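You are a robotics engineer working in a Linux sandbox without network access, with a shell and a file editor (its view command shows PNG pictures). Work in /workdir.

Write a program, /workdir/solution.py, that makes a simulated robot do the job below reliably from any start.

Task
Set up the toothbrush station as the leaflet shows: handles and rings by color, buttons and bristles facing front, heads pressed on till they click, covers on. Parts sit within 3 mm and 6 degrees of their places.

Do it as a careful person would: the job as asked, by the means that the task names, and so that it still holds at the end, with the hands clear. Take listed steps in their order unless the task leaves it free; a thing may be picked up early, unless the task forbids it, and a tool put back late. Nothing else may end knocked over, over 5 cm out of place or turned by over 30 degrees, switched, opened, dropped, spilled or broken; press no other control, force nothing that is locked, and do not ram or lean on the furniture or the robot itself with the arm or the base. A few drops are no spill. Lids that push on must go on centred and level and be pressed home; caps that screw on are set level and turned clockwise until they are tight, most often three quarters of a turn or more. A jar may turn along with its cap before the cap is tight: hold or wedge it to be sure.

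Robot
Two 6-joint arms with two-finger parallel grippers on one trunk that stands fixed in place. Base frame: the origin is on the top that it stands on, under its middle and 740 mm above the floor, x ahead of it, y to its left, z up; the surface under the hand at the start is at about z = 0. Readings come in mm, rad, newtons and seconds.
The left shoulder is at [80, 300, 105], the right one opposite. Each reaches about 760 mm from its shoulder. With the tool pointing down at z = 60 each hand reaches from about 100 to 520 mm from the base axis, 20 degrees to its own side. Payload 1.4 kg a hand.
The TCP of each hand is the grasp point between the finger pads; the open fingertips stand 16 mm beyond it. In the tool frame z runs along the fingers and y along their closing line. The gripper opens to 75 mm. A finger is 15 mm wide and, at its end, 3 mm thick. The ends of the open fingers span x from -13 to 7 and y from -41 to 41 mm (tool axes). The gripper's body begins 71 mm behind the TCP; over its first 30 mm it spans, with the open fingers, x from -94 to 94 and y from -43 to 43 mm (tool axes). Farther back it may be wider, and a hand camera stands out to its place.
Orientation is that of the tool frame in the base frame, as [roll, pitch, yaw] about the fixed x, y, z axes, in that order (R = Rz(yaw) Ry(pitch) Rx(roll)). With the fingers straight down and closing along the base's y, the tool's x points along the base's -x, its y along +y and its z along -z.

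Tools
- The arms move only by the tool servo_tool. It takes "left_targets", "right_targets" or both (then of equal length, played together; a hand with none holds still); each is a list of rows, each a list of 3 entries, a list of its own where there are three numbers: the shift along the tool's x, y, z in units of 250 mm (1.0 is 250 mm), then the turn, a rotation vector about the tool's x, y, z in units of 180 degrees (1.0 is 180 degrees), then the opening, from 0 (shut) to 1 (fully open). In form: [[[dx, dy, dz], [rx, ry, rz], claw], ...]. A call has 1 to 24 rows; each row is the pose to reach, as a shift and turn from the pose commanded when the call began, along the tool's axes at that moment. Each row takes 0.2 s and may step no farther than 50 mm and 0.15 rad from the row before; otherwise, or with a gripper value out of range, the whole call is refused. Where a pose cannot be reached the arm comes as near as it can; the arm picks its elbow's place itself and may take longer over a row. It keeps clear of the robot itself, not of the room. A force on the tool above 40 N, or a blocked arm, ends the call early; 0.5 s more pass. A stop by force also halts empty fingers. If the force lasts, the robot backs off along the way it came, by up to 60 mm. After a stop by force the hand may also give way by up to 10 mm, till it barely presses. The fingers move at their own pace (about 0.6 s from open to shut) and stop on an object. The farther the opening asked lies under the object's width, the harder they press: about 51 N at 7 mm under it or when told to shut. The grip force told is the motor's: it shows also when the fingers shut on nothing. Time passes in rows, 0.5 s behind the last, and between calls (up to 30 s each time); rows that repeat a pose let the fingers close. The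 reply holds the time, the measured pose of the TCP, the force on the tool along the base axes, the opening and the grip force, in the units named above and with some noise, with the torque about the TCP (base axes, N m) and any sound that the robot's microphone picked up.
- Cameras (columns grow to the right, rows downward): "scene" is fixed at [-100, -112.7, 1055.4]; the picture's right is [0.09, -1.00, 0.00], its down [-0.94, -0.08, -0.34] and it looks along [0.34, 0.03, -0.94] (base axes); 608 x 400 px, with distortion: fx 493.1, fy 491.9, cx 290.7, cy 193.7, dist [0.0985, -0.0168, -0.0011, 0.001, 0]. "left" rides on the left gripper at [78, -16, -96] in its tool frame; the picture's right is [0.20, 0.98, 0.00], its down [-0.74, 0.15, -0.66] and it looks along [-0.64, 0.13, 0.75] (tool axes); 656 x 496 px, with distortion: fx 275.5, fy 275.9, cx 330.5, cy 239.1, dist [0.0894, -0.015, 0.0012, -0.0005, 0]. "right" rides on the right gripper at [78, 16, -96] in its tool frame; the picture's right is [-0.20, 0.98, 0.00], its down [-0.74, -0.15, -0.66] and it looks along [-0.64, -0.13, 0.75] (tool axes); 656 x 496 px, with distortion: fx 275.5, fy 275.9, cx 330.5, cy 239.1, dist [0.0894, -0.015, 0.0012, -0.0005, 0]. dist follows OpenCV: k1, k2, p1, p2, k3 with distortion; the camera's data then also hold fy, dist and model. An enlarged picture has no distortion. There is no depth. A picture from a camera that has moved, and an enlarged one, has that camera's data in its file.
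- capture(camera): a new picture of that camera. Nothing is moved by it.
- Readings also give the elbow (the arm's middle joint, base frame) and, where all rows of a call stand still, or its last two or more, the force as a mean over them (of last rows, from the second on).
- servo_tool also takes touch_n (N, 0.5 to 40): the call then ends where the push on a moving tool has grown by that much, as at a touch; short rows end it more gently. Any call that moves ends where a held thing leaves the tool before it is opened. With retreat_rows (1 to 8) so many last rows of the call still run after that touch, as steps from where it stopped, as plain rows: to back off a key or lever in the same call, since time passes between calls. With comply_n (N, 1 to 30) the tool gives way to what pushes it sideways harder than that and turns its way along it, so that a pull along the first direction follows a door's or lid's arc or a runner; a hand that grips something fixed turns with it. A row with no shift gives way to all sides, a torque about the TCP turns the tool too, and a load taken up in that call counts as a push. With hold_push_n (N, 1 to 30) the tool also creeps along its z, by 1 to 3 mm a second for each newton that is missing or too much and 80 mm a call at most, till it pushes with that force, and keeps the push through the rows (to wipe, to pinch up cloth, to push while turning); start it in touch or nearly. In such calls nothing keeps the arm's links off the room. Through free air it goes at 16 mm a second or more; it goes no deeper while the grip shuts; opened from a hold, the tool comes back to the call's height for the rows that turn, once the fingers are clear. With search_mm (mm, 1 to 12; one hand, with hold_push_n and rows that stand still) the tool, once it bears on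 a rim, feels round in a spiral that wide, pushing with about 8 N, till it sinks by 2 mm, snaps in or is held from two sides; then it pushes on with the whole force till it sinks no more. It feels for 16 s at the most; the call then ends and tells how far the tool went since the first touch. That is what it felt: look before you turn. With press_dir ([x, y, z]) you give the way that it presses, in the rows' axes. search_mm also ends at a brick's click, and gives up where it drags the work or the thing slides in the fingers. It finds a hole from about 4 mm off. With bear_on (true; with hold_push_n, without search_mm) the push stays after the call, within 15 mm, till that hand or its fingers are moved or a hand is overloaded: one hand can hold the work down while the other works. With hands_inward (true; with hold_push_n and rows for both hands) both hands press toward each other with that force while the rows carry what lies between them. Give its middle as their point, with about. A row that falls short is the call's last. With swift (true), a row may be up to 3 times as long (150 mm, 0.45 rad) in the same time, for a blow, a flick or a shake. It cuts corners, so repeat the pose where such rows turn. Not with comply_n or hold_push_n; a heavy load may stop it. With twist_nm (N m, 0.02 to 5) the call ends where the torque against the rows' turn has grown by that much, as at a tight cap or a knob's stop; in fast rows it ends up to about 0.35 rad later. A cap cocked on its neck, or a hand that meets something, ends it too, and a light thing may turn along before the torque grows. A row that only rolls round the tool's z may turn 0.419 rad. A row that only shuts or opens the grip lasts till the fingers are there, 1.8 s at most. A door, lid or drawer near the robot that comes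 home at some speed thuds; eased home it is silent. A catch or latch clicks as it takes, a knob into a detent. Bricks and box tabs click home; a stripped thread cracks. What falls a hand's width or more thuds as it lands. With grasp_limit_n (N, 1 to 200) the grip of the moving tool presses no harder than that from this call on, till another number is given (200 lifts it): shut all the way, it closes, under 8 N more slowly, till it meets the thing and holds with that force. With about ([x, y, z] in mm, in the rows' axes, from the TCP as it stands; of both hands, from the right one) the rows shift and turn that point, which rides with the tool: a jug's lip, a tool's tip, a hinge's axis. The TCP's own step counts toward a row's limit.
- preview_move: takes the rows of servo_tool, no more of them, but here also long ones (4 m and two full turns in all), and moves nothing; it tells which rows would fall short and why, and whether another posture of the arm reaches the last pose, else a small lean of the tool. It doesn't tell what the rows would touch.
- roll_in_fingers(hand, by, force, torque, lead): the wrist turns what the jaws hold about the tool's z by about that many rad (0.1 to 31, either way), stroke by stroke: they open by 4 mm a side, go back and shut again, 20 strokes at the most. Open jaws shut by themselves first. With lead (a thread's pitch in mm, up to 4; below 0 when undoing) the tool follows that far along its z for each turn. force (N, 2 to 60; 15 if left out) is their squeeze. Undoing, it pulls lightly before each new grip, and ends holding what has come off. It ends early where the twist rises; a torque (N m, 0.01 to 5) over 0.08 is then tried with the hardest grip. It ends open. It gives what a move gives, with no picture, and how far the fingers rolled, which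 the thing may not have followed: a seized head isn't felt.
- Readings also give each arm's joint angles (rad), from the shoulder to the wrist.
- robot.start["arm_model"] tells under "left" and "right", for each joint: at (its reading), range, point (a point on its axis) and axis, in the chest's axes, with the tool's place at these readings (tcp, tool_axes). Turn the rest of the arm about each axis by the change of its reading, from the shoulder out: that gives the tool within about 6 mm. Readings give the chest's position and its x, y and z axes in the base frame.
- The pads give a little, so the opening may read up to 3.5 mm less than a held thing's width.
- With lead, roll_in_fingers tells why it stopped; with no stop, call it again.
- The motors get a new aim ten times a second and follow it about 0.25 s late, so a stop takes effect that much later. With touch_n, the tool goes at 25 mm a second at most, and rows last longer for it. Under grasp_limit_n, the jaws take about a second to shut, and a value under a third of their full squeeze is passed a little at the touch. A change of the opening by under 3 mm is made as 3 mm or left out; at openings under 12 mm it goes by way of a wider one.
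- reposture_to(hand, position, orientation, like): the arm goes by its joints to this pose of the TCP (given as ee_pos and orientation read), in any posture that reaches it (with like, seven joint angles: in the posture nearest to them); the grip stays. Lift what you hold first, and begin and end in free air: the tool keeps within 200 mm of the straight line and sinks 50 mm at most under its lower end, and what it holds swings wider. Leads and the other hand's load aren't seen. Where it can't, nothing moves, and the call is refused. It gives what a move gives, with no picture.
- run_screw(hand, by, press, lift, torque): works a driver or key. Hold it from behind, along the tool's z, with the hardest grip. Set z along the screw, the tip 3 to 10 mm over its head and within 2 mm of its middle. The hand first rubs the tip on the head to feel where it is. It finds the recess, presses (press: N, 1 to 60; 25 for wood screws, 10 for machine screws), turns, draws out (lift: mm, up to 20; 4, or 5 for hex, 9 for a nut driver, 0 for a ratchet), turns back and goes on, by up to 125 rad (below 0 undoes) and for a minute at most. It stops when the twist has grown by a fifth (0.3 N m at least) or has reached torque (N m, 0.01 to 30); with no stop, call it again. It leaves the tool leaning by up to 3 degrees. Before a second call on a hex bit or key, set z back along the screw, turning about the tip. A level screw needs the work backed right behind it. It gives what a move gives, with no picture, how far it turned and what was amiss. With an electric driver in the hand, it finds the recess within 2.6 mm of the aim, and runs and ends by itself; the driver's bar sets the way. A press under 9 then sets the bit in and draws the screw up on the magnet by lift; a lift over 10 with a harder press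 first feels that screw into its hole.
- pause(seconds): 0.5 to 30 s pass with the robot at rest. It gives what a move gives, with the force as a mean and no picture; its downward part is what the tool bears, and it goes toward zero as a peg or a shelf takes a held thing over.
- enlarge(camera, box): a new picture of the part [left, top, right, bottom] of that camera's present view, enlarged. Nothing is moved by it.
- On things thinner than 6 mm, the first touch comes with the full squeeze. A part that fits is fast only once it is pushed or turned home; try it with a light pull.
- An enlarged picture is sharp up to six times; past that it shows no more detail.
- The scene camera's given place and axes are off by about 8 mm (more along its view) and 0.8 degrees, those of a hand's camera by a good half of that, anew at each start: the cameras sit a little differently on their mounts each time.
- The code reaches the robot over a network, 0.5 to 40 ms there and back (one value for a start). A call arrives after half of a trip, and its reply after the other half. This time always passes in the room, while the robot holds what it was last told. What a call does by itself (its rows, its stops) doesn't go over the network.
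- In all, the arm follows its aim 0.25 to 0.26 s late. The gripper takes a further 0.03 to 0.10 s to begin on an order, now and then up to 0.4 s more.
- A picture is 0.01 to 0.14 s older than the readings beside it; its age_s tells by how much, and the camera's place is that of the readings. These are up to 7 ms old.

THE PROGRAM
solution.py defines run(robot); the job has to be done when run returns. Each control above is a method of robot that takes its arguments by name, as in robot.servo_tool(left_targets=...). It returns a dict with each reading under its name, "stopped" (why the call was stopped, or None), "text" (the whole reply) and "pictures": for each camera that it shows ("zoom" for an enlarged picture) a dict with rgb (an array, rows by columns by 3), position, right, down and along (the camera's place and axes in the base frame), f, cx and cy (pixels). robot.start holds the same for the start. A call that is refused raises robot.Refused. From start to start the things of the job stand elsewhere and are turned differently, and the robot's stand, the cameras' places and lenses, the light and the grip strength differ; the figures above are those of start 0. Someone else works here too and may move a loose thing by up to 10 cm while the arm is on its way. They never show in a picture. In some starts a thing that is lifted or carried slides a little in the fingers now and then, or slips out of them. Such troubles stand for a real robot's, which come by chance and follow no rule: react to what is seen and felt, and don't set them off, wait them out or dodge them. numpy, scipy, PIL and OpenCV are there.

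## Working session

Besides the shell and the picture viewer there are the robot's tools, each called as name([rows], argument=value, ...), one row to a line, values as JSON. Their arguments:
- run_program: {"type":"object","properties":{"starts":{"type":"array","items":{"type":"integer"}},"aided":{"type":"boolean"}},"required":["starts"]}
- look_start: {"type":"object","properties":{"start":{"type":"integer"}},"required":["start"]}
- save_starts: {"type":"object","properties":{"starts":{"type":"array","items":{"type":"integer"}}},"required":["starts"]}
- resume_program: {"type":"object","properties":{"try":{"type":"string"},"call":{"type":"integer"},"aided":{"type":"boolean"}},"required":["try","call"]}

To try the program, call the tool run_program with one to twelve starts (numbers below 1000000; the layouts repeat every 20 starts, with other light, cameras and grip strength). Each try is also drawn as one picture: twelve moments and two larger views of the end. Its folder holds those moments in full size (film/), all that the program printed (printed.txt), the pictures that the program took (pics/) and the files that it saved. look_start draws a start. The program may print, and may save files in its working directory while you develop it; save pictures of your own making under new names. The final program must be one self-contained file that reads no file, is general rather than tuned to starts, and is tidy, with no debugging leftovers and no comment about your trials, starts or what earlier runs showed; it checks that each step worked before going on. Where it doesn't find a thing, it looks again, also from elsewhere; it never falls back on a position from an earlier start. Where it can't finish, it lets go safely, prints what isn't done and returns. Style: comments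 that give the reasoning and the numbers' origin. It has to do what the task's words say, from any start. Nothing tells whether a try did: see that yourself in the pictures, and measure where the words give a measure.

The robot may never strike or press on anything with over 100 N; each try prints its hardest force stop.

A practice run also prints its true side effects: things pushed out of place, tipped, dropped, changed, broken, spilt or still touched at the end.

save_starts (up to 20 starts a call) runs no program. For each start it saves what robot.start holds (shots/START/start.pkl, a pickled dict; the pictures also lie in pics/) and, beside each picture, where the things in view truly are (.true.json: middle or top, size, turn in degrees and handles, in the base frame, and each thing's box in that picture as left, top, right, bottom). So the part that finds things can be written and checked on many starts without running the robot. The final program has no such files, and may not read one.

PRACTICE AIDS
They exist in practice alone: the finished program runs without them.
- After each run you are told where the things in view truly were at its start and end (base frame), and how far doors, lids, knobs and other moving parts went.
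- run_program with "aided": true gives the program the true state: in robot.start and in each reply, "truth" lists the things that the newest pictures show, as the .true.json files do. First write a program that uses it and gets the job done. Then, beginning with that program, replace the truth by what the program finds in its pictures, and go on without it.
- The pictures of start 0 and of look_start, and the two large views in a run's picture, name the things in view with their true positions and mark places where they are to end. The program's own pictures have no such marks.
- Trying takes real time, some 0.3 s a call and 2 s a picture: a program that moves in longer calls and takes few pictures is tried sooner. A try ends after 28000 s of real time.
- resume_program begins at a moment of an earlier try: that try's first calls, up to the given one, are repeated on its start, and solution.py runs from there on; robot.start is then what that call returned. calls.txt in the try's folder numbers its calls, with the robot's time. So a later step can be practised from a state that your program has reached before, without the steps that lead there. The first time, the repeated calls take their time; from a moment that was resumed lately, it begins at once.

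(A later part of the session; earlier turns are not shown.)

```bash
cd /workdir; ls; wc -l src/*.py dev/*.py; cat solution.py
```

```text
dev
pics
runs
shots
solution.py
src
start0
v
   144 src/a_geom.py
   327 src/b_vision.py
    51 src/c_shapes.py
   188 src/c_tparts.py
   258 src/d_arm.py
   165 src/e_space.py
    77 src/f_calibrate.py
   177 src/g_bench.py
   151 src/g_find.py
   140 src/h_station.py
   417 src/i_moves.py
    86 src/j_job.py
    70 dev/cal1.py
    27 dev/cal2.py
     5 dev/dry.py
     9 dev/ed.py
    44 dev/env.py
    90 dev/exp_parts.py
    61 dev/harness.py
    17 dev/job.py
    33 dev/kin.py
    56 dev/lib0.py
    18 dev/lib1.py
    17 dev/mont.py
    29 dev/moved.py
    13 dev/part.py
    24 dev/plot.py
    35 dev/reg.py
     9 dev/res.py
    15 dev/selfc.py
    46 dev/shape.py
    10 dev/show.py
    23 dev/sum.py
    10 dev/t.py
    19 dev/t2.py
     9 dev/tr.py
    31 dev/vis0.py
  2901 total
exec(open('/workdir/dev/env.py').read())
@guarded
def run(robot):
    bench=Bench(Spy(robot)); set_up(bench); checkpoint(bench,'setup')
    job(bench,0,stop=False)
```

```bash
cd /workdir; mkdir -p bak; cp -r src bak/src_$(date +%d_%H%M); cat src/j_job.py
```

```text
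# ----------------------------------------------------------------------------------------------
# The job
# ----------------------------------------------------------------------------------------------
def put_aside(bench, arm):
    """Stands whatever an arm holds on a free place."""
    part = arm.load
    if part is not None:
        grip, space = Grip(0, inverse(arm.hold), arm.opening), bench.space(arm, [part])
        for where in free_places(bench, arm, part):
            there = best_turn(space, part, where, grip, 45, bench.radial(arm, where[:3, 3]))
            if there:
                return set_down(bench, arm, there.note)
        raise Trouble("there is no free place for the %s" % part.name)


def fit_part(bench, part):
    """Gets a part onto its place, whatever has to be done over again. Returns why it failed, or None."""
    why = None
    for attempt in range(4):
        # A part that is hard to make out in this light gets by with less support the next time.
        standard = 0.62 if attempt < 2 else 0.52
        try:
            for arm in bench.arms:
                put_aside(bench, arm)
            if part.lost:
                search(bench, part, standard)
            (regrip if engaged(part) else fetch)(bench, part, standard)
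            seat(bench, part)
            check(bench, part)
            return None
        except Trouble as trouble:
            part.lost, why = part.lost or isinstance(trouble, Lost), str(trouble)
            log('  TROUBLE',why,getattr(bench.left.robot,'n',0))
    return why


def do_step(bench, parts):
    """Does one step of the leaflet. A part that fails gets another turn after the others, which may
    have been in its way."""
    for _ in range(3):
        reasons = [fit_part(bench, part) for part in parts if not part.seated]
    if any(reasons):
        raise Trouble("; ".join(filter(None, reasons)))


def inspect(bench):
    """Looks over the finished station from its front, and marks what has since left its place."""
    arm, front = bench.left, yaw_of(bench.station.pose) + 90
    for parts, height in ((bench.covers, 170), (bench.sundries, 45)):
        middle = np.mean([part.place[:3, 3] for part in parts], axis=0) * [1, 1, 0] + height * UP
        if bench.view(arm, middle, 110, front, 40):
            look_round(bench, arm, middle)
            for part in parts:
                # From one side only, the measurement itself is up to 2 mm off.
                if examine(bench, arm, part, 3) < 0.4 or offset(part)[0] > 4.5 or offset(part)[1] > 4:
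                    part.seated, part.lost = False, True
                log('  inspect',part.name,np.round(offset(part),1),round(askew(bench,part),1),part.seated)


def clear_away(bench):
    """Leaves both hands empty and well away from the station."""
    for arm in bench.arms:
        try:
            put_aside(bench, arm)
            bench.park(arm)
        except Trouble as trouble:
            print("Couldn't clear the %s hand: %s." % (arm.side, trouble))


def run(robot):
    bench = Bench(robot)
    try:
        set_up(bench)
        for _ in range(2):
            for parts in bench.steps:
                do_step(bench, parts)
            inspect(bench)
            if all(part.seated for part in bench.parts):
                break
    except (Trouble, robot.Refused) as trouble:
        print("Stopped: %s." % trouble)
    clear_away(bench)
    undone = [part.name for part in bench.parts if not part.seated]
    print("Not done: %s." % ", ".join(undone) if undone else "The station is set up.")
```

```bash
cd /workdir; cat src/a_geom.py src/b_vision.py
```

```text
import collections
import contextlib
import copy
import itertools

import cv2
import numpy as np
from scipy.optimize import least_squares
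from scipy.sparse.csgraph import dijkstra
from scipy.spatial import ConvexHull
from scipy.spatial.transform import Rotation

# ----------------------------------------------------------------------------------------------
# Geometry. Poses are 4 x 4 matrices, lengths are mm, and angles with a name of their own
# (azimuth, tilt, yaw) are degrees.
# ----------------------------------------------------------------------------------------------
UP = np.array([0.0, 0.0, 1.0])


def rot(vector):
    """The rotation matrix of a rotation vector."""
    return cv2.Rodrigues(np.asarray(vector, float))[0]


def rotvec(matrix):
    return Rotation.from_matrix(matrix).as_rotvec()


def pose(point=(0, 0, 0), matrix=np.eye(3)):
    T = np.eye(4)
    T[:3, :3], T[:3, 3] = matrix, point
    return T


def upright(point, yaw=0.0):
    return pose(point, rot(UP * np.radians(yaw)))


def inverse(T):
    return np.linalg.inv(T)


def carry(T, points):
    return np.asarray(points, float) @ T[:3, :3].T + T[:3, 3]


def shifted(T, by):
    return pose(T[:3, 3] + by, T[:3, :3])


def blend(A, B, share):
    turn = rotvec(A[:3, :3].T @ B[:3, :3])
    return pose(A[:3, 3] + share * (B[:3, 3] - A[:3, 3]), A[:3, :3] @ rot(share * turn))


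def gap(A, B):
    """Distance (mm) and angle (rad) between two poses."""
    return np.linalg.norm(B[:3, 3] - A[:3, 3]), np.linalg.norm(rotvec(A[:3, :3].T @ B[:3, :3]))


def yaw_of(T):
    return np.degrees(np.arctan2(T[1, 0], T[0, 0]))


def lean_of(T):
    return np.degrees(np.arccos(np.clip(T[2, 2], -1, 1)))


def wrap(angle, period=360.0):
    return (angle + period / 2) % period - period / 2


def unit(v):
    return v / (np.linalg.norm(v, axis=-1, keepdims=True) + 1e-12)


def heading(azimuth):
    return np.array([np.cos(np.radians(azimuth)), np.sin(np.radians(azimuth)), 0.0])


def hand_pose(point, azimuth, tilt):
    """Fingers tilted from straight down toward azimuth, closing line level, camera behind."""
    return pose(point, rot(UP * np.radians(azimuth)) @ rot([0, -np.radians(tilt), 0]) @ np.diag([-1.0, 1, -1]))


def attitude_of(T):
    """The azimuth and tilt of a hand_pose."""
    azimuth = np.degrees(np.arctan2(-T[0, 1], T[1, 1]))
    return azimuth, np.degrees(np.arctan2(T[:3, 2] @ heading(azimuth), -T[2, 2]))


class Chain:
    """An arm's six moving joints, from robot.start["arm_model"]."""
    MOVING = [0, 1, 3, 4, 5, 6]

    def __init__(self, model, chest):
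        self.home = np.array(model["at"])[self.MOVING]
        self.limits = np.array(model["range"])[self.MOVING]
        self.points = np.array(model["point"])[self.MOVING] + chest
        self.axes = unit(np.array(model["axis"], float)[self.MOVING])
        self.tool = pose(np.array(model["tcp"]) + chest,
                         Rotation.from_matrix(np.array(model["tool_axes"]).T).as_matrix())
        self.base = self.points[0] * [1, 1, 0]

    def links(self, q):
        """The tool's pose, and a point and the axis of each joint."""
        R, t = np.eye(3), np.zeros(3)
        points, axes = np.empty((6, 3)), np.empty((6, 3))
        for j in range(6):
            points[j], axes[j] = R @ self.points[j] + t, R @ self.axes[j]
            turn = rot(axes[j] * (q[j] - self.home[j]))
            R, t = turn @ R, turn @ (t - points[j]) + points[j]
        return pose(t, R) @ self.tool, points, axes

    def forward(self, q):
        return self.links(q)[0]

    def guess(self, T):
        """Joint angles near those of T: the shoulder faces it and the wrist rolls to its azimuth."""
        facing = np.arctan2(T[1, 3] - self.base[1], T[0, 3] - self.base[0])
        roll = np.radians(wrap(attitude_of(T)[0] - np.degrees(facing)))
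        return self.home + [facing * self.axes[0, 2], 0, 0.3, -0.3, 0, roll * self.axes[5, 2]]

    def solve(self, T, q=None):
        """The joint angles for T and how far (rad) they stay inside their ranges, -1 if out of reach."""
        q = self.guess(T) if q is None else q.copy()
        for _ in range(25):
            now, points, axes = self.links(q)
            # 200 mm, about the hand's length, makes turns comparable with shifts.
            error = np.r_[T[:3, 3] - now[:3, 3], 200 * cv2.Rodrigues(T[:3, :3] @ now[:3, :3].T)[0].ravel()]
            if np.abs(error).max() < 0.02:
                return q, min((q - self.limits[:, 0]).min(), (self.limits[:, 1] - q).min())
            J = np.hstack([np.cross(axes, now[:3, 3] - points), 200 * axes]).T
            step = np.linalg.solve(J.T @ J + 10 * np.eye(6), J.T @ error)
            q += step * min(1.0, 0.5 / np.abs(step).max())
        return q, -1.0


class Trouble(Exception):
    """A step can't go on as planned."""


class Lost(Trouble):
    """A part has to be looked for."""


# ----------------------------------------------------------------------------------------------
# Seeing. A thing is a set of convex pieces, and its pose is found by laying their outlines on
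# the edges in pictures.
# ----------------------------------------------------------------------------------------------
# Hue (middle, half width; degrees) and the range of saturation of each paint.
# Thin printed lines blur into their white ground, so their ranges are wider.
PAINTS = {
    "blue": (220, 16, 0.48, 1.1), "pink": (348, 22, 0.18, 0.68), "green": (122, 36, 0.30, 1.1),
    "orange": (20, 12, 0.68, 1.1), "sky": (196, 12, 0.13, 0.62), "tuft": (200, 14, 0.42, 1.1),
    "teal": (177, 16, 0.42, 1.1), "purple": (275, 26, 0.33, 1.1), "yellow": (41, 10, 0.62, 1.1),
    "red": (359, 12, 0.60, 1.1), "dull sky": (165, 48, 0.07, 0.62), "white": (0, 999, -1.0, 0.36),
    "blue print": (222, 28, 0.17, 1.1), "pink print": (345, 28, 0.11, 1.1),
    "green print": (122, 48, 0.14, 1.1), "orange print": (22, 15, 0.36, 1.1),
}


def ramp(x, width):
    return np.clip(x / width + 0.5, 0, 1)


def likeness(rgb, paint, fade=1.0):
    """How well colours (0 to 1, last axis r, g, b) match a paint, which may have faded, from 0 to 1."""
    if paint == "black":
        return ramp(0.25 - rgb.max(-1), 0.2)
    hsv = cv2.cvtColor(rgb.reshape(-1, 1, 3), cv2.COLOR_RGB2HSV).reshape(rgb.shape)
    hue, width, low, high = PAINTS[paint]
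    return (ramp(width - np.abs(wrap(hsv[..., 0] - hue)), 8) * ramp(hsv[..., 1] - low * fade, 0.1)
            * ramp(high - hsv[..., 1], 0.1) * ramp(hsv[..., 2] - 0.06, 0.06))


class Piece:
    """A convex solid, or a flat patch seen from the side of its normal.

    The paint lies inside the outline, or outside it for a hole. Without paint it only hides."""

    def __init__(self, corners, paint=None, normal=None, hole=False):
        self.corners, self.paint, self.normal, self.hole = np.asarray(corners, float), paint, normal, hole
        self.planes = None
        if normal is None:
            self.planes = np.unique(ConvexHull(self.corners).equations.round(4), axis=0)
        self.middle = (self.corners.min(0) + self.corners.max(0)) / 2
        self.radius = np.linalg.norm(self.corners - self.middle, axis=1).max()
        self.width = np.median(np.ptp(self.corners, axis=0))

    def hides(self, eye, points):
        """Which lines of sight from the eye to the points pass through the solid."""
        start = self.planes[:, :3] @ eye + self.planes[:, 3]
        slope = (points - eye) @ self.planes[:, :3].T
        cut = -start / np.where(np.abs(slope) < 1e-9, 1e-9, slope)
        enters = np.where(slope < 0, cut, 0).max(1)
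        return enters < np.where(slope < 0, 1, cut).min(1, initial=1) - 0.002


def cube(middle, half):
    return middle + half * np.array(list(itertools.product((-1, 1), repeat=3)))


def circle(radius, height, at=(0, 0), count=48):
    angle = np.linspace(0, 2 * np.pi, count, endpoint=False)
    return np.c_[at[0] + radius * np.cos(angle), at[1] + radius * np.sin(angle), np.full(count, height)]


def lathe(*profile, at=(0, 0), count=48):
    """The corners of a round body with the given (height, diameter) pairs."""
    return np.vstack([circle(diameter / 2, height, at, count) for height, diameter in profile])


def slab(size, heights, radius=0.0, at=(0, 0)):
    """The corners of a box with rounded upright edges."""
    rim = circle(radius + 1e-3, 0, count=16) @ rot(UP * 1e-3).T
    rim[:, :2] += np.sign(rim[:, :2]) * (np.array(size) / 2 - radius) + at
    return np.vstack([rim + UP * height for height in heights])


class Thing:
    def __init__(self, pieces, where):
        self.pieces, self.pose = pieces, where
        self.height = max(piece.corners[:, 2].max() for piece in pieces)

    def on_top(self, points):
        """Which points lie on its top face. Seen aslant, that mirrors the room and loses its paint."""
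        return carry(inverse(self.pose), points)[:, 2] > self.height - 1


class Picture:
    def __init__(self, shot, camera, hand=(), white=1.0):
        """camera is the camera's true pose, hand lists the things that ride in front of it, and
        white is the colour in which it shows white."""
        self.pose, self.hand = camera, list(hand)
        self.levels = [np.asarray(shot["rgb"], np.float32) / np.float32(255 * white)]
        self.size = np.array(self.levels[0].shape[1::-1])
        self.focal = np.array([shot["f"], shot.get("fy", shot["f"])])
        self.middle, self.lens = np.array([shot["cx"], shot["cy"]]), shot.get("dist")
        self.maps = {}

    @property
    def eye(self):
        return self.pose[:3, 3]

    def pixels(self, local):
        """Projects points given in the camera's frame."""
        x, y = np.moveaxis(local[..., :2] / np.maximum(local[..., 2:], 1.0), -1, 0)
        if self.lens is not None:
            k1, k2, p1, p2 = self.lens[:4]
            r2 = np.minimum(x * x + y * y, 3.0)  # past the picture's corners the polynomial folds back
            gain = 1 + k1 * r2 + k2 * r2 * r2
            x, y = (x * gain + 2 * p1 * x * y + p2 * (r2 + 2 * x * x),
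                    y * gain + p1 * (r2 + 2 * y * y) + 2 * p2 * x * y)
        return np.stack([x, y], -1) * self.focal + self.middle

    def project(self, points):
        return self.pixels(carry(inverse(self.pose), points))

    def shows(self, pixels, margin=2):
        return ((pixels > margin) & (pixels < self.size - 1 - margin)).all(-1)

    def sample(self, pixels, stride=1.0):
        """Colours at the pixels, smoothed to suit samples that lie stride pixels apart."""
        level = int(np.clip(np.log2(max(stride, 1.0)) + 0.3, 0, 4))
        while len(self.levels) <= level:
            self.levels.append(cv2.pyrDown(self.levels[-1]))
        flat = (pixels / 2 ** level).astype(np.float32).reshape(len(pixels), -1, 2)
        colours = cv2.remap(self.levels[level], flat, None, cv2.INTER_LINEAR, borderMode=cv2.BORDER_REPLICATE)
        return colours.reshape(pixels.shape[:-1] + (3,))

    def painted(self, pixels, paint):
        """The likeness to a paint at the pixels; NaN outside the picture."""
        if paint not in self.maps:
            self.maps[paint] = likeness(cv2.GaussianBlur(self.levels[0], (0, 0), 0.8), paint)
        u = np.clip(np.rint(pixels), 0, self.size - 1).astype(int)
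        return np.where(self.shows(pixels, 0), self.maps[paint][u[..., 1], u[..., 0]], np.nan)

    def spots(self, paint, diameter, heights, around, reach, hole=0.0, capped=False):
        """Where an upright round thing of that paint and size may stand, as (score, place), best first.

        The paint has to fill the thing's outline, or its near wall if something else caps it, and to
        be missing just outside."""
        radius, pitch = diameter / 2, max(2.0, diameter / 14)
        steps = np.arange(-reach, reach + pitch, pitch)
        grid = np.stack(np.meshgrid(around[0] + steps, around[1] + steps, [0.0]), -1)[:, :, 0]
        away = unit((grid - self.eye) * [1, 1, 0])[..., None, :]
        levels = np.linspace(heights[0], heights[1], 7)[1:-1]
        inside = [[x * radius, y * radius * capped, z] for x, y in ((-0.6, -0.8), (0, -1), (0.6, -0.8)) for z in levels]
        outside = [[side * (radius + 3), 0, z] for side in (-1, 1) for z in levels]
        outside += [[0, -radius - 4, heights[0]], [0, radius + 4, heights[1]]] * 2
        if hole:
            inside = circle((diameter + hole) / 4, heights[1], count=12)
            outside += [[0, 0, heights[1]]] * (4 if heights[0] == heights[1] else 0)
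        means = []
        for probe in map(np.array, (inside, outside)):
            points = grid[..., None, :] + probe[:, :1] * np.cross(away, UP) + probe[:, 1:2] * away + probe[:, 2:] * UP
            values = self.painted(self.project(points), paint)
            means.append(np.nansum(values, -1) / np.maximum(np.isfinite(values).sum(-1), 0.7 * len(probe)))
        score = cv2.GaussianBlur(means[0] * (1 - means[1]) ** 2, (0, 0), 0.8)
        width = int(diameter / pitch) | 1
        peaks = np.argwhere((score == cv2.dilate(score, np.ones((width, width)))) & (score > 0.2))
        found = []
        for i, j in sorted(peaks, key=lambda peak: -score[tuple(peak)]):
            if all(np.linalg.norm(grid[i, j] - place) > radius for _, place in found):
                found.append((score[i, j], grid[i, j]))
        return found

    def patches(self, paint, height, around, reach):
        """The patches of a paint, laid on a level plane: (middle, yaw of the long side, length, width),
        the largest first."""
        steps = np.arange(-reach, reach, 1.5)
        grid = np.stack(np.meshgrid(around[0] + steps, around[1] + steps, [height]), -1)[:, :, 0]
        mask = (np.nan_to_num(self.painted(self.project(grid), paint)) > 0.5).astype(np.uint8)
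        mask = cv2.morphologyEx(mask, cv2.MORPH_OPEN, np.ones((2, 2), np.uint8))
        outlines = cv2.findContours(mask, cv2.RETR_EXTERNAL, cv2.CHAIN_APPROX_SIMPLE)[0]
        for outline in sorted(outlines, key=cv2.contourArea, reverse=True):
            middle, size, angle = cv2.minAreaRect(outline)
            yield (np.r_[around[:2] + 1.5 * np.array(middle) - reach, 0], angle + 90 * (size[0] < size[1]),
                   1.5 * max(size), 1.5 * min(size))

    def hidden(self, points, things, but=None):
        covered = np.zeros(len(points), bool)
        for thing in list(things) + self.hand:
            back = inverse(thing.pose)
            eye, local = carry(back, self.eye), carry(back, points)
            solids = [piece for piece in thing.pieces if piece.planes is not None and (thing, piece) != but]
            if solids and len(points):
                middles = np.array([piece.middle for piece in solids]) - eye
                misses = (middles ** 2).sum(1) - (unit(local - eye) @ middles.T).max(0) ** 2
                for piece, miss in zip(solids, misses):
                    if miss < piece.radius ** 2:
                        covered |= piece.hides(eye, local)
        return covered

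    def outline(self, thing, piece, others=()):
        """Visible points on a piece's outline (base frame), and its outward normals in the picture."""
        to_camera = inverse(self.pose) @ thing.pose
        local = carry(to_camera, piece.corners)
        averted = piece.normal is not None and (to_camera[:3, :3] @ piece.normal) @ unit(local[0]) > -0.12
        if averted or local[:, 2].min() < 10:
            return np.zeros((0, 3)), np.zeros((0, 2))
        ring = local[cv2.convexHull((1000 * local[:, :2] / local[:, 2:]).astype(np.float32),
                                    returnPoints=False)[:, 0]]
        ring = np.vstack([ring, ring[:1]])
        # Samples are spread by the length that the outline has across the line of sight.
        run = np.r_[0, np.cumsum(np.linalg.norm(np.diff(unit(ring), axis=0), axis=1))]
        count = int(np.clip(run[-1] * self.focal[0] / 3, 16, 600))
        spots = (np.arange(count) + 0.5) / count * run[-1]
        here, ahead = (np.stack([np.interp(spots + extra, run, ring[:, i]) for i in range(3)], 1)
                       for extra in (0, 1e-4))
        pixels = self.pixels(here)
        along = unit(self.pixels(ahead) - pixels)
        points = carry(self.pose, here)
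        keep = self.shows(pixels, 3)
        keep &= np.arange(count) % (keep.sum() // 130 + 1) == 0
        keep[keep] = ~self.hidden(points[keep], [thing] + [t for t in others if t is not thing], (thing, piece))
        return points[keep], np.c_[along[:, 1], -along[:, 0]][keep] * (-1 if piece.hole else 1)

    def edges(self, points, normals, paint, reach, glossy=0.0):
        """Searches reach mm to both sides of the points for the edge of the paint, or of a glossy face.

        Returns the edges' pixels and a weight from 0 (none found) to 1."""
        pixels = self.project(points)
        scale = self.focal[0] / np.median(carry(inverse(self.pose), points)[:, 2])
        stride = max(0.6, reach * scale / 12)
        steps = np.arange(-17, 18) * stride
        line = pixels[:, None] + steps[:, None] * normals[:, None]
        side = max(stride, 1.2) * np.c_[normals[:, 1], -normals[:, 0]][:, None]
        colours = sum(self.sample(line + k * side, stride) for k in (-1, 0, 1)) / 3
        # Square roots keep a step in the shade as telling as one in the light.
        roots = np.sqrt(colours)
        change = roots[:, 2:] - roots[:, :-2]
        tint = change - change.mean(-1, keepdims=True)
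        contrast = np.linalg.norm(change + 1.5 * tint, axis=-1)[:, 3:-3]
        match = likeness(colours, paint)
        inner, outer = np.maximum(match[:, :-8], match[:, 1:-7]), match[:, 8:]
        # A glossy rim is pale and a shaded one has no colour left: paint 2 mm farther in, or darkness, counts too.
        deep = likeness(self.sample(line[:, 4:-4] - 2 * scale * normals[:, None], stride), paint, 0.3)
        dark = ramp(0.1 - colours[:, 1:-7].max(-1), 0.06)
        inner = np.maximum(np.maximum(inner, 0.7 * deep), np.maximum(0.4 * dark, 0.5 * np.reshape(glossy, (-1, 1))))
        score = contrast * inner * (1 - (0.3 if paint in ("white", "black") else 0.7) * outer)
        score *= self.shows(line[:, 4:-4], 1) * np.exp(-0.5 * (steps[4:-4] / max(reach * scale, 2.0)) ** 2)
        peak = (contrast[:, 1:-1] >= contrast[:, :-2]) & (contrast[:, 1:-1] > contrast[:, 2:])
        best = (score[:, 1:-1] * peak).argmax(1)
        rows = np.arange(len(points))
        a, b, c = (contrast[rows, best + i] for i in range(3))
        offset = steps[5:-5][best] + stride * np.clip(0.5 * (c - a) / (2 * b - a - c + 1e-9), -0.5, 0.5)
        weight = np.clip((score[:, 1:-1] * peak)[rows, best] / (0.02 * min(stride, 1.5)) - 0.7, 0, 1)
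        return pixels + offset[:, None] * normals, weight

    def support(self, thing, others=(), paints=None, sheen=True):
        """The share of the thing's visible outline that lies on a fitting edge, and its sample count."""
        found = []
        for piece in thing.pieces:
            if piece.paint and (paints is None or piece.paint in paints):
                points, normals = self.outline(thing, piece, others)
                if len(points):
                    pixels, weight = self.edges(points, normals, piece.paint, 1.0, sheen * thing.on_top(points))
                    allowed = 1.0 + 0.3 * self.focal[0] / np.linalg.norm(points - self.eye, axis=1)
                    found += list(weight * (np.linalg.norm(pixels - self.project(points), axis=1) < allowed))
        return (float(np.mean(found)) if len(found) >= 10 else 0.0), len(found)


class Freedom:
    """Lets things or pictures move together in a fit, about a pivot, with these standard
    deviations along (mm) and round (degrees) the axes."""

    def __init__(self, members, shift, turn, pivot=None, axes=np.eye(3)):
        self.members, self.axes = members if isinstance(members, list) else [members], axes
        self.spread = np.r_[np.ones(3) * shift, np.ones(3) * np.radians(turn)]
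        self.pivot = np.array(self.members[0].pose[:3, 3] if pivot is None else pivot)
        self.moved = np.zeros(6)

    def move(self, step):
        pivot = self.pivot + self.axes @ step[:3]
        motion = pose(pivot, rot(self.axes @ step[3:])) @ pose(-self.pivot)
        for member in self.members:
            member.pose = motion @ member.pose
        self.pivot = pivot
        self.moved += step


def fit(sights, freedoms, reaches=(5, 3, 1.5, 0.8), others=()):
    """Moves the freedoms till the things of the (picture, thing) pairs lie on their edges.

    Each round searches a shorter reach (mm). Returns each freedom's remaining standard deviations."""
    things = list({id(t): t for t in [thing for _, thing in sights] + list(others)}.values())
    spread = np.concatenate([freedom.spread for freedom in freedoms])
    size = len(spread)
    information = np.diag(spread ** -2)
    for reach in reaches:
        rows, misses, weights, swells = [], [], [], []
        for picture, thing in sights:
            for piece in thing.pieces:
                # A search that is wider than a piece would mistake it for its neighbours.
                usable = piece.paint and piece.width > 1.5 * reach
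                points, normals = picture.outline(thing, piece, things) if usable else ((), ())
                if not len(points):
                    continue
                found, weight = picture.edges(points, normals, piece.paint, reach, thing.on_top(points))
                pixels = picture.project(points)
                slope = np.stack([((picture.project(points + 0.01 * axis) - pixels) * normals).sum(1) / 0.01
                                  for axis in np.eye(3)], 1)
                scale = np.linalg.norm(slope, axis=1)
                slope /= scale[:, None]
                row = np.zeros((len(points), size))
                for i, freedom in enumerate(freedoms):
                    sign = sum((m is thing) - (m is picture) for m in freedom.members)
                    row[:, 6 * i:6 * i + 6] = sign * np.c_[slope @ freedom.axes,
                                                           np.cross(points - freedom.pivot, slope) @ freedom.axes]
                rows.append(row)
                misses.append(((found - pixels) * normals).sum(1) / scale)
                # Neighbouring samples err alike, so each counts as if it were a pixel and 0.25 mm off.
                weights.append(weight / (0.25 + 1.0 / scale) ** 2)
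                swells.append(np.full(len(points), len(swells)))
        if not rows:
            continue
        # Blur and facets make each outline a little fatter or thinner: one more unknown per piece.
        A = np.hstack([np.vstack(rows), np.eye(len(swells))[np.concatenate(swells)]])
        miss, weight = np.concatenate(misses), np.concatenate(weights)
        prior = np.r_[spread, np.full(len(swells), 0.06)] ** -2
        moved = np.r_[np.concatenate([freedom.moved for freedom in freedoms]), np.zeros(len(swells))]
        step = np.zeros(len(prior))
        for tolerance in reach * np.array([0.8, 0.5, 0.3, 0.2, 0.2]):
            trust = weight / (1 + ((miss - A @ step) / tolerance) ** 2) ** 2
            information = A.T @ (A * trust[:, None]) + np.diag(prior)
            step = np.linalg.solve(information, A.T @ (trust * miss) - prior * moved)
        for i, freedom in enumerate(freedoms):
            freedom.move(step[6 * i:6 * i + 6])
    return np.sqrt(np.diag(np.linalg.inv(information))[:size]).reshape(-1, 6) * np.repeat([1, 180 / np.pi], 3)
```

```bash
cd /workdir; cat src/c_shapes.py src/c_tparts.py
```

```text
# ----------------------------------------------------------------------------------------------
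# The things, as measured in enlarged pictures. Each has its origin under its middle, z up, and
# its front toward -y.
# ----------------------------------------------------------------------------------------------
COLOURS = ["blue", "pink", "green", "orange"]  # the leaflet's order, left to right from the front
BAR_TOP = 36.0
SOCKETS = {colour: np.array([(i - 1.5) * 64, 38.0, BAR_TOP]) for i, colour in enumerate(COLOURS)}
FRONT = np.array([0.0, -1.0, 0.0])
STATION = [Piece(circle(radius, BAR_TOP, SOCKETS[colour]), colour + " print", UP, hole)
           for colour in COLOURS for radius, hole in ((19.9, False), (14.5, True))]
STATION += [Piece(slab((260, 56), (0, BAR_TOP - 0.5), at=(0, 38))), Piece(slab((270, 140), (0, 12)))]
STATION += [Piece(slab(size, (12, 17), at=at)) for size, at in  # the fence round the insert's place
            (((184, 3.5), (0, 2.7)), ((184, 3.5), (0, -61.9)), ((3.5, 68), (-90.3, -29.6)), ((3.5, 68), (90.3, -29.6)))]


def finger_section(z, far, thick, side):
    return [[x, side * y, z] for x in (far, 7.0) for y in (0.0, thick)]


# A finger in the tool's frame, shut: a slim tip whose outline is traced, and the wedge behind it.
FINGERS = {side: [Piece(finger_section(16, -5, 2.6, side) + finger_section(-10, -24, 7.0, side), "black"),
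                  Piece(finger_section(-10, -24, 7.0, side) + finger_section(-66, -88, 28, side))]
           for side in (-1, 1)}


def fingers_at(tool, opening):
    return [Thing(FINGERS[side], tool @ pose([0, side * opening / 2, 0])) for side in (-1, 1)]


# The rest of the hand: the fingers' rail, the motor, and the camera on its stalk.
PALM = [Piece(slab((112, 104), (-112, -68), at=(-44, 0))), Piece(lathe((-200, 76), (-112, 76), at=(-44, 0), count=12)),
        Piece(slab((70, 50), (-135, -105), at=(40, 0)))]
CAMERAS = {side: Piece(slab((36, 36), (-18, 18)) @ rot([0, 0.7, 0]) + [94, y, -106])
           for side, y in (("left", -19), ("right", 19))}
FINGERTIP = np.array([7.0, 0.0, 16.0])  # the corner that is lowest when the hand leans forward
ROW_MIDDLE = np.array([0.0, 38.0, BAR_TOP])

# The brush tray, with its origin in the middle of the row of handles.
TRAY_FLOOR = 4.0
COLLARS = [np.array([x, 0.0, TRAY_FLOOR]) for x in (-90, -30, 30, 90)]
TRAY = [Piece(lathe((0, 35), (24, 35), at=collar, count=12)) for collar in COLLARS]
TRAY += [Piece(lathe((0, 6), (17, 6), at=(collar[0], -64), count=6)) for collar in COLLARS]  # the heads' pegs
TRAY += [Piece(slab(size, (0, 16), at=at)) for size, at in (((250, 5), (0, 35)), ((250, 5), (0, -211)),
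                                                            ((5, 250), (-123, -88)), ((5, 250), (123, -88)))]


def zone(xs, ys, height, lean=0.0):
    """A block to keep out of, whose near face may lean away by lean mm for each mm of height."""
    return Thing([Piece([[x + lean * z, y, z] for x in xs for y in ys for z in (0, height)])], np.eye(4))


# ----------------------------------------------------------------------------------------------
# The parts: how each kind is recognised, gripped and fitted
# ----------------------------------------------------------------------------------------------
Grip = collections.namedtuple("Grip", "cost pose width")  # the hand's pose is given in the part's frame
Blob = collections.namedtuple("Blob", "diameter heights hole ahead capped", defaults=(0.0, 0.0, False))


def facing_front(corners):
    """Turns corners that were made along z so that they stand out of a part's front."""
    return corners[:, [0, 2, 1]] * [1, -1, 1]


class Part(Thing):
    period = 15  # the yaw after which it looks the same; round parts are tried in steps this wide
    blob = None  # the round patch of paint by which it is first picked out
    tips = None  # how far the fingertips stay short of its axis, and above its foot
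    widths = None  # its width between the fingers, for each direction from which they may come
    tilt = 30  # the hand's tilt that suits it best
    squeeze = 200  # N: no limit
    entries = None  # the heights over its seat at which it has to find its way onto or into something
    slack = 0.9  # mm that it may be off centre at the last entry
    pushes = (5,)  # N: the forces with which it is seated, one after the other
    snaps = False
    level = 4.5  # degrees that it may lean on its place
    spare = 8.0  # mm by which the fingers open to let it go

    def __init__(self, name, paint, pieces, carrier, seat):
        """seat is its place in the frame of the thing that is to carry it."""
        super().__init__(pieces, None)
        self.name, self.paint, self.carrier, self.seat = name, paint, carrier, seat
        self.seated, self.lost = False, True
        self.least_width = min(self.widths.values())

    @property
    def place(self):
        return self.carrier.pose @ self.seat

    @property
    def round(self):
        return self.period < 90

    def alike(self, where):
        """The poses that can't be told from this one."""
        return [where @ upright((0, 0, 0), yaw) for yaw in range(0, 360, self.period)]

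    def grips(self):
        return self.grips_at((0, 0), self.widths)

    def grips_at(self, centre, widths, cost=0.0, least_tilt=-26):
        grips = []
        for (turn, width), tilt in itertools.product(widths.items(), range(least_tilt, 47, 4)):
            # Leaning back, as near the arm's own foot, the far corner of the 12 mm wide tips is the lowest.
            short, height = self.tips + max(-np.sin(np.radians(tilt)), 0) * np.array([10, 12])
            tips = hand_pose([*centre, height] - short * heading(90 + turn), 90 + turn, tilt)
            grips.append(Grip(cost + abs(tilt - self.tilt) / 30 + abs(turn) / 90, tips @ pose(-FINGERTIP), width))
        return grips

    def view(self, height):
        """Points, in the frame of its place, round what has to be seen when its foot is so high."""
        return cube(height * UP, np.array([self.blob.diameter / 2 + 9] * 2 + [22]))

    def guesses(self, picture, around, reach):
        """For each patch of its paint in a picture, the poses that it may have there."""
        diameter, heights, hole, ahead, capped = self.blob
        turns = sorted(range(30 - self.period // 2, self.period // 2 + 1, 30), key=abs)[:7] if not self.round else [0]
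        spots = picture.spots(self.paint, diameter, np.add(heights, TRAY_FLOOR), around, reach, hole, capped)
        for _, place in spots[:12]:
            toward = np.degrees(np.arctan2(*(place - picture.eye)[1::-1])) - 90
            yield [upright(place + TRAY_FLOOR * UP, toward + turn) @ pose(-ahead * FRONT) for turn in turns]

    def lift(self, grip):
        """The rise that takes the fingertips 10 mm over its top, and a held part over the collars."""
        return max(45.0, self.height + 10 - carry(grip.pose, FINGERTIP)[2])


class Handle(Part):
    period, blob, tips, entries = 360, Blob(25.9, (20, 112)), (-2, 63), (24,)
    widths = dict.fromkeys((0, -20, 20, -45, 45, -135, 135, 180), 25.9)

    def __init__(self, colour, station):
        pieces = [Piece(lathe((0, 23), (1.7, 25.9), (103, 25.9), (112.7, 21.3)), colour),
                  Piece(facing_front(lathe((12.2, 10.4), (13.8, 10.4), at=(0, 83), count=24)), "white"),  # button
                  Piece(lathe((112.7, 9.1), (121.8, 9.1), count=24), "white"),  # neck
                  Piece(lathe((121.8, 5.7), (138.3, 5.7), (140, 2), count=24), "white")]  # shaft
        super().__init__(colour + " handle", colour, pieces, station, pose(SOCKETS[colour] - 24 * UP))


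class Ring(Part):
    """It passes the shaft's tip, then the neck, and rests on the handle's shoulder."""
    blob, tips, widths = Blob(21.5, (0, 8.9), 10.4), (3, 1.2), {0: 21.5}
    entries, slack = (27.3, 9.1), 0.7

    def __init__(self, handle):
        pieces = [Piece(lathe((0, 19.5), (1, 21.5), (8.15, 21.5), (8.9, 20)), handle.paint),
                  Piece(circle(5.2, 8.9), handle.paint, UP, hole=True)]
        super().__init__(handle.paint + " ring", handle.paint, pieces, handle, pose(112.7 * UP))


class Head(Part):
    """The fingers take its flat plate, and their tips bear on its cone when it is pressed."""
    period, blob, tips, tilt = 360, Blob(10, (46, 64), ahead=6), (0, 25), 34
    widths, entries, pushes, snaps = {0: 11.4, 180: 11.4}, (18.2,), (8, 14, 19, 24, 29, 34), True

    def __init__(self, handle):
        plate = np.vstack([slab((11.4, 4.4), (45.2, 64.9), 1.4, (0, 0.5)), slab((8.5, 1.5), (43.8, 66.3), 0.1, (0, 0.5))])
        pieces = [Piece(lathe((0, 14.1), (18.3, 14.1), (31.2, 7.2), count=24), "white"),
                  Piece(lathe((31.2, 7.2), (43.8, 6.2), count=24), "white"), Piece(plate, "white")]
        # 6 rows of 3 tufts, blue and white in turn.
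        pieces += [Piece(facing_front(lathe((1.7, 2.95), (10.8, 2.95), at=(3.22 * column, 62.9 - 3.25 * row), count=12)),
                         "tuft" if (row + column) % 2 else None)
                   for row in range(6) for column in (-1, 0, 1)]
        super().__init__("head of the %s brush" % handle.paint, "sky", pieces, handle, pose(121.8 * UP))


class Cover(Part):
    period, blob, tips, tilt = 180, Blob(24, (0, 30)), (2, 10), 34
    widths, entries, pushes = {0: 20, 90: 23}, (26.5,), (6,)

    def __init__(self, head):
        body = np.vstack([slab((20, 23), (0, 27.5), 4.6), slab((18.5, 21.5), (29.25,), 3.9), slab((15, 18), (30,), 2.6)])
        super().__init__(head.name.replace("head", "cover"), "sky", [Piece(body, "dull sky")], head, pose([0, -3.5, 39.8]))


class Insert(Part):
    """Its sides can't be gripped so near the brushes: the fingers go into two pockets and take the
    wall between them."""
    period, blob, tips, tilt = 360, Blob(58.7, (0, 16)), (2.7, 7), 34
    widths, entries, slack = {0: 21.6, 180: 21.6}, (5,), 0.7
    level = 1.3  # caught on the 5 mm high fence, it leans by 1.6 degrees or more
    POCKETS = {"tumbler": (-56.0, 49.3), "toothpaste": (5.0, 29.6), "floss": (59.5, 39.7)}  # x, diameter

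    def __init__(self, station):
        pieces = [Piece(slab((174.6, 58.7), (0, 16), 4.7), "teal")]
        pieces += [Piece(circle(diameter / 2, 16, (x, 0)), "teal", UP, hole=True) for x, diameter in self.POCKETS.values()]
        super().__init__("drip insert", "teal", pieces, station, pose([0, -29.6, 12]))

    def grips(self):
        return self.grips_at((-20.6, 0), self.widths, least_tilt=14) + self.grips_at((0, 0), {90: 58.7, -90: 58.7}, 1.2)

    def view(self, height):
        return cube(np.array([0, 28, 16]), np.array([110, 60, 14]))

    def guesses(self, picture, around, reach):
        for place, axis, length, width in picture.patches(self.paint, TRAY_FLOOR + 12, around, reach + 90):
            if 150 < length < 210 and 45 < width < 90:
                yield [upright(place + TRAY_FLOOR * UP, axis + turn) for turn in (0, 180)]


class Sundry(Part):
    """What stands in the insert. These are hollow or soft, and get a light grip."""
    entries, squeeze, tilt, spare = (11.5,), 14, 34, 6.0

    def __init__(self, name, paint, pieces, insert):
        super().__init__(name, paint, pieces, insert, pose([Insert.POCKETS[name][0], 0, 4.5]))


class Tumbler(Sundry):
    blob, tips, widths = Blob(47, (0, 72)), (0, 42), {0: 47.8}

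    def __init__(self, insert):
        super().__init__("tumbler", "purple", [Piece(lathe((0, 43.5), (1.3, 46), (71.4, 48), (72.1, 46.6)), "purple"),
                                               Piece(circle(20.6, 72.1), "purple", UP, hole=True)], insert)


class Paste(Sundry):
    """It stands on its cap, and flattens from there to its crimp."""
    period, blob, tips, widths = 180, Blob(27.3, (0, 20.7), capped=True), (0, 58), {0: 38.5}

    def __init__(self, insert):
        def section(height):
            share = (height - 20.7) / 65.3
            return circle(0.5, height) * [26.9 + 12.1 * share, 26.9 - 21.2 * share, 1]

        pieces = [Piece(lathe((0, 25.3), (1, 27.3), (20.7, 27.3)), "red")]
        pieces += [Piece(np.vstack([section(low), section(high)]), paint)
                   for low, high, paint in ((20.7, 41.9, "white"), (41.9, 52.6, "red"), (52.6, 86, "white"))]
        super().__init__("toothpaste", "red", pieces, insert)


class Floss(Sundry):
    blob, tips, widths, tilt = Blob(37.1, (0, 25.2), capped=True), (4, 24), {0: 38}, 38

    def __init__(self, insert):
        lid = lathe((25.2, 37), (25.7, 38), (31.7, 38), (33.3, 36.6), (34, 33.3))
        super().__init__("floss", "yellow", [Piece(lathe((0, 35.6), (0.8, 37.1), (25.2, 37.1)), "yellow"),
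                                             Piece(lid, "white")], insert)
```

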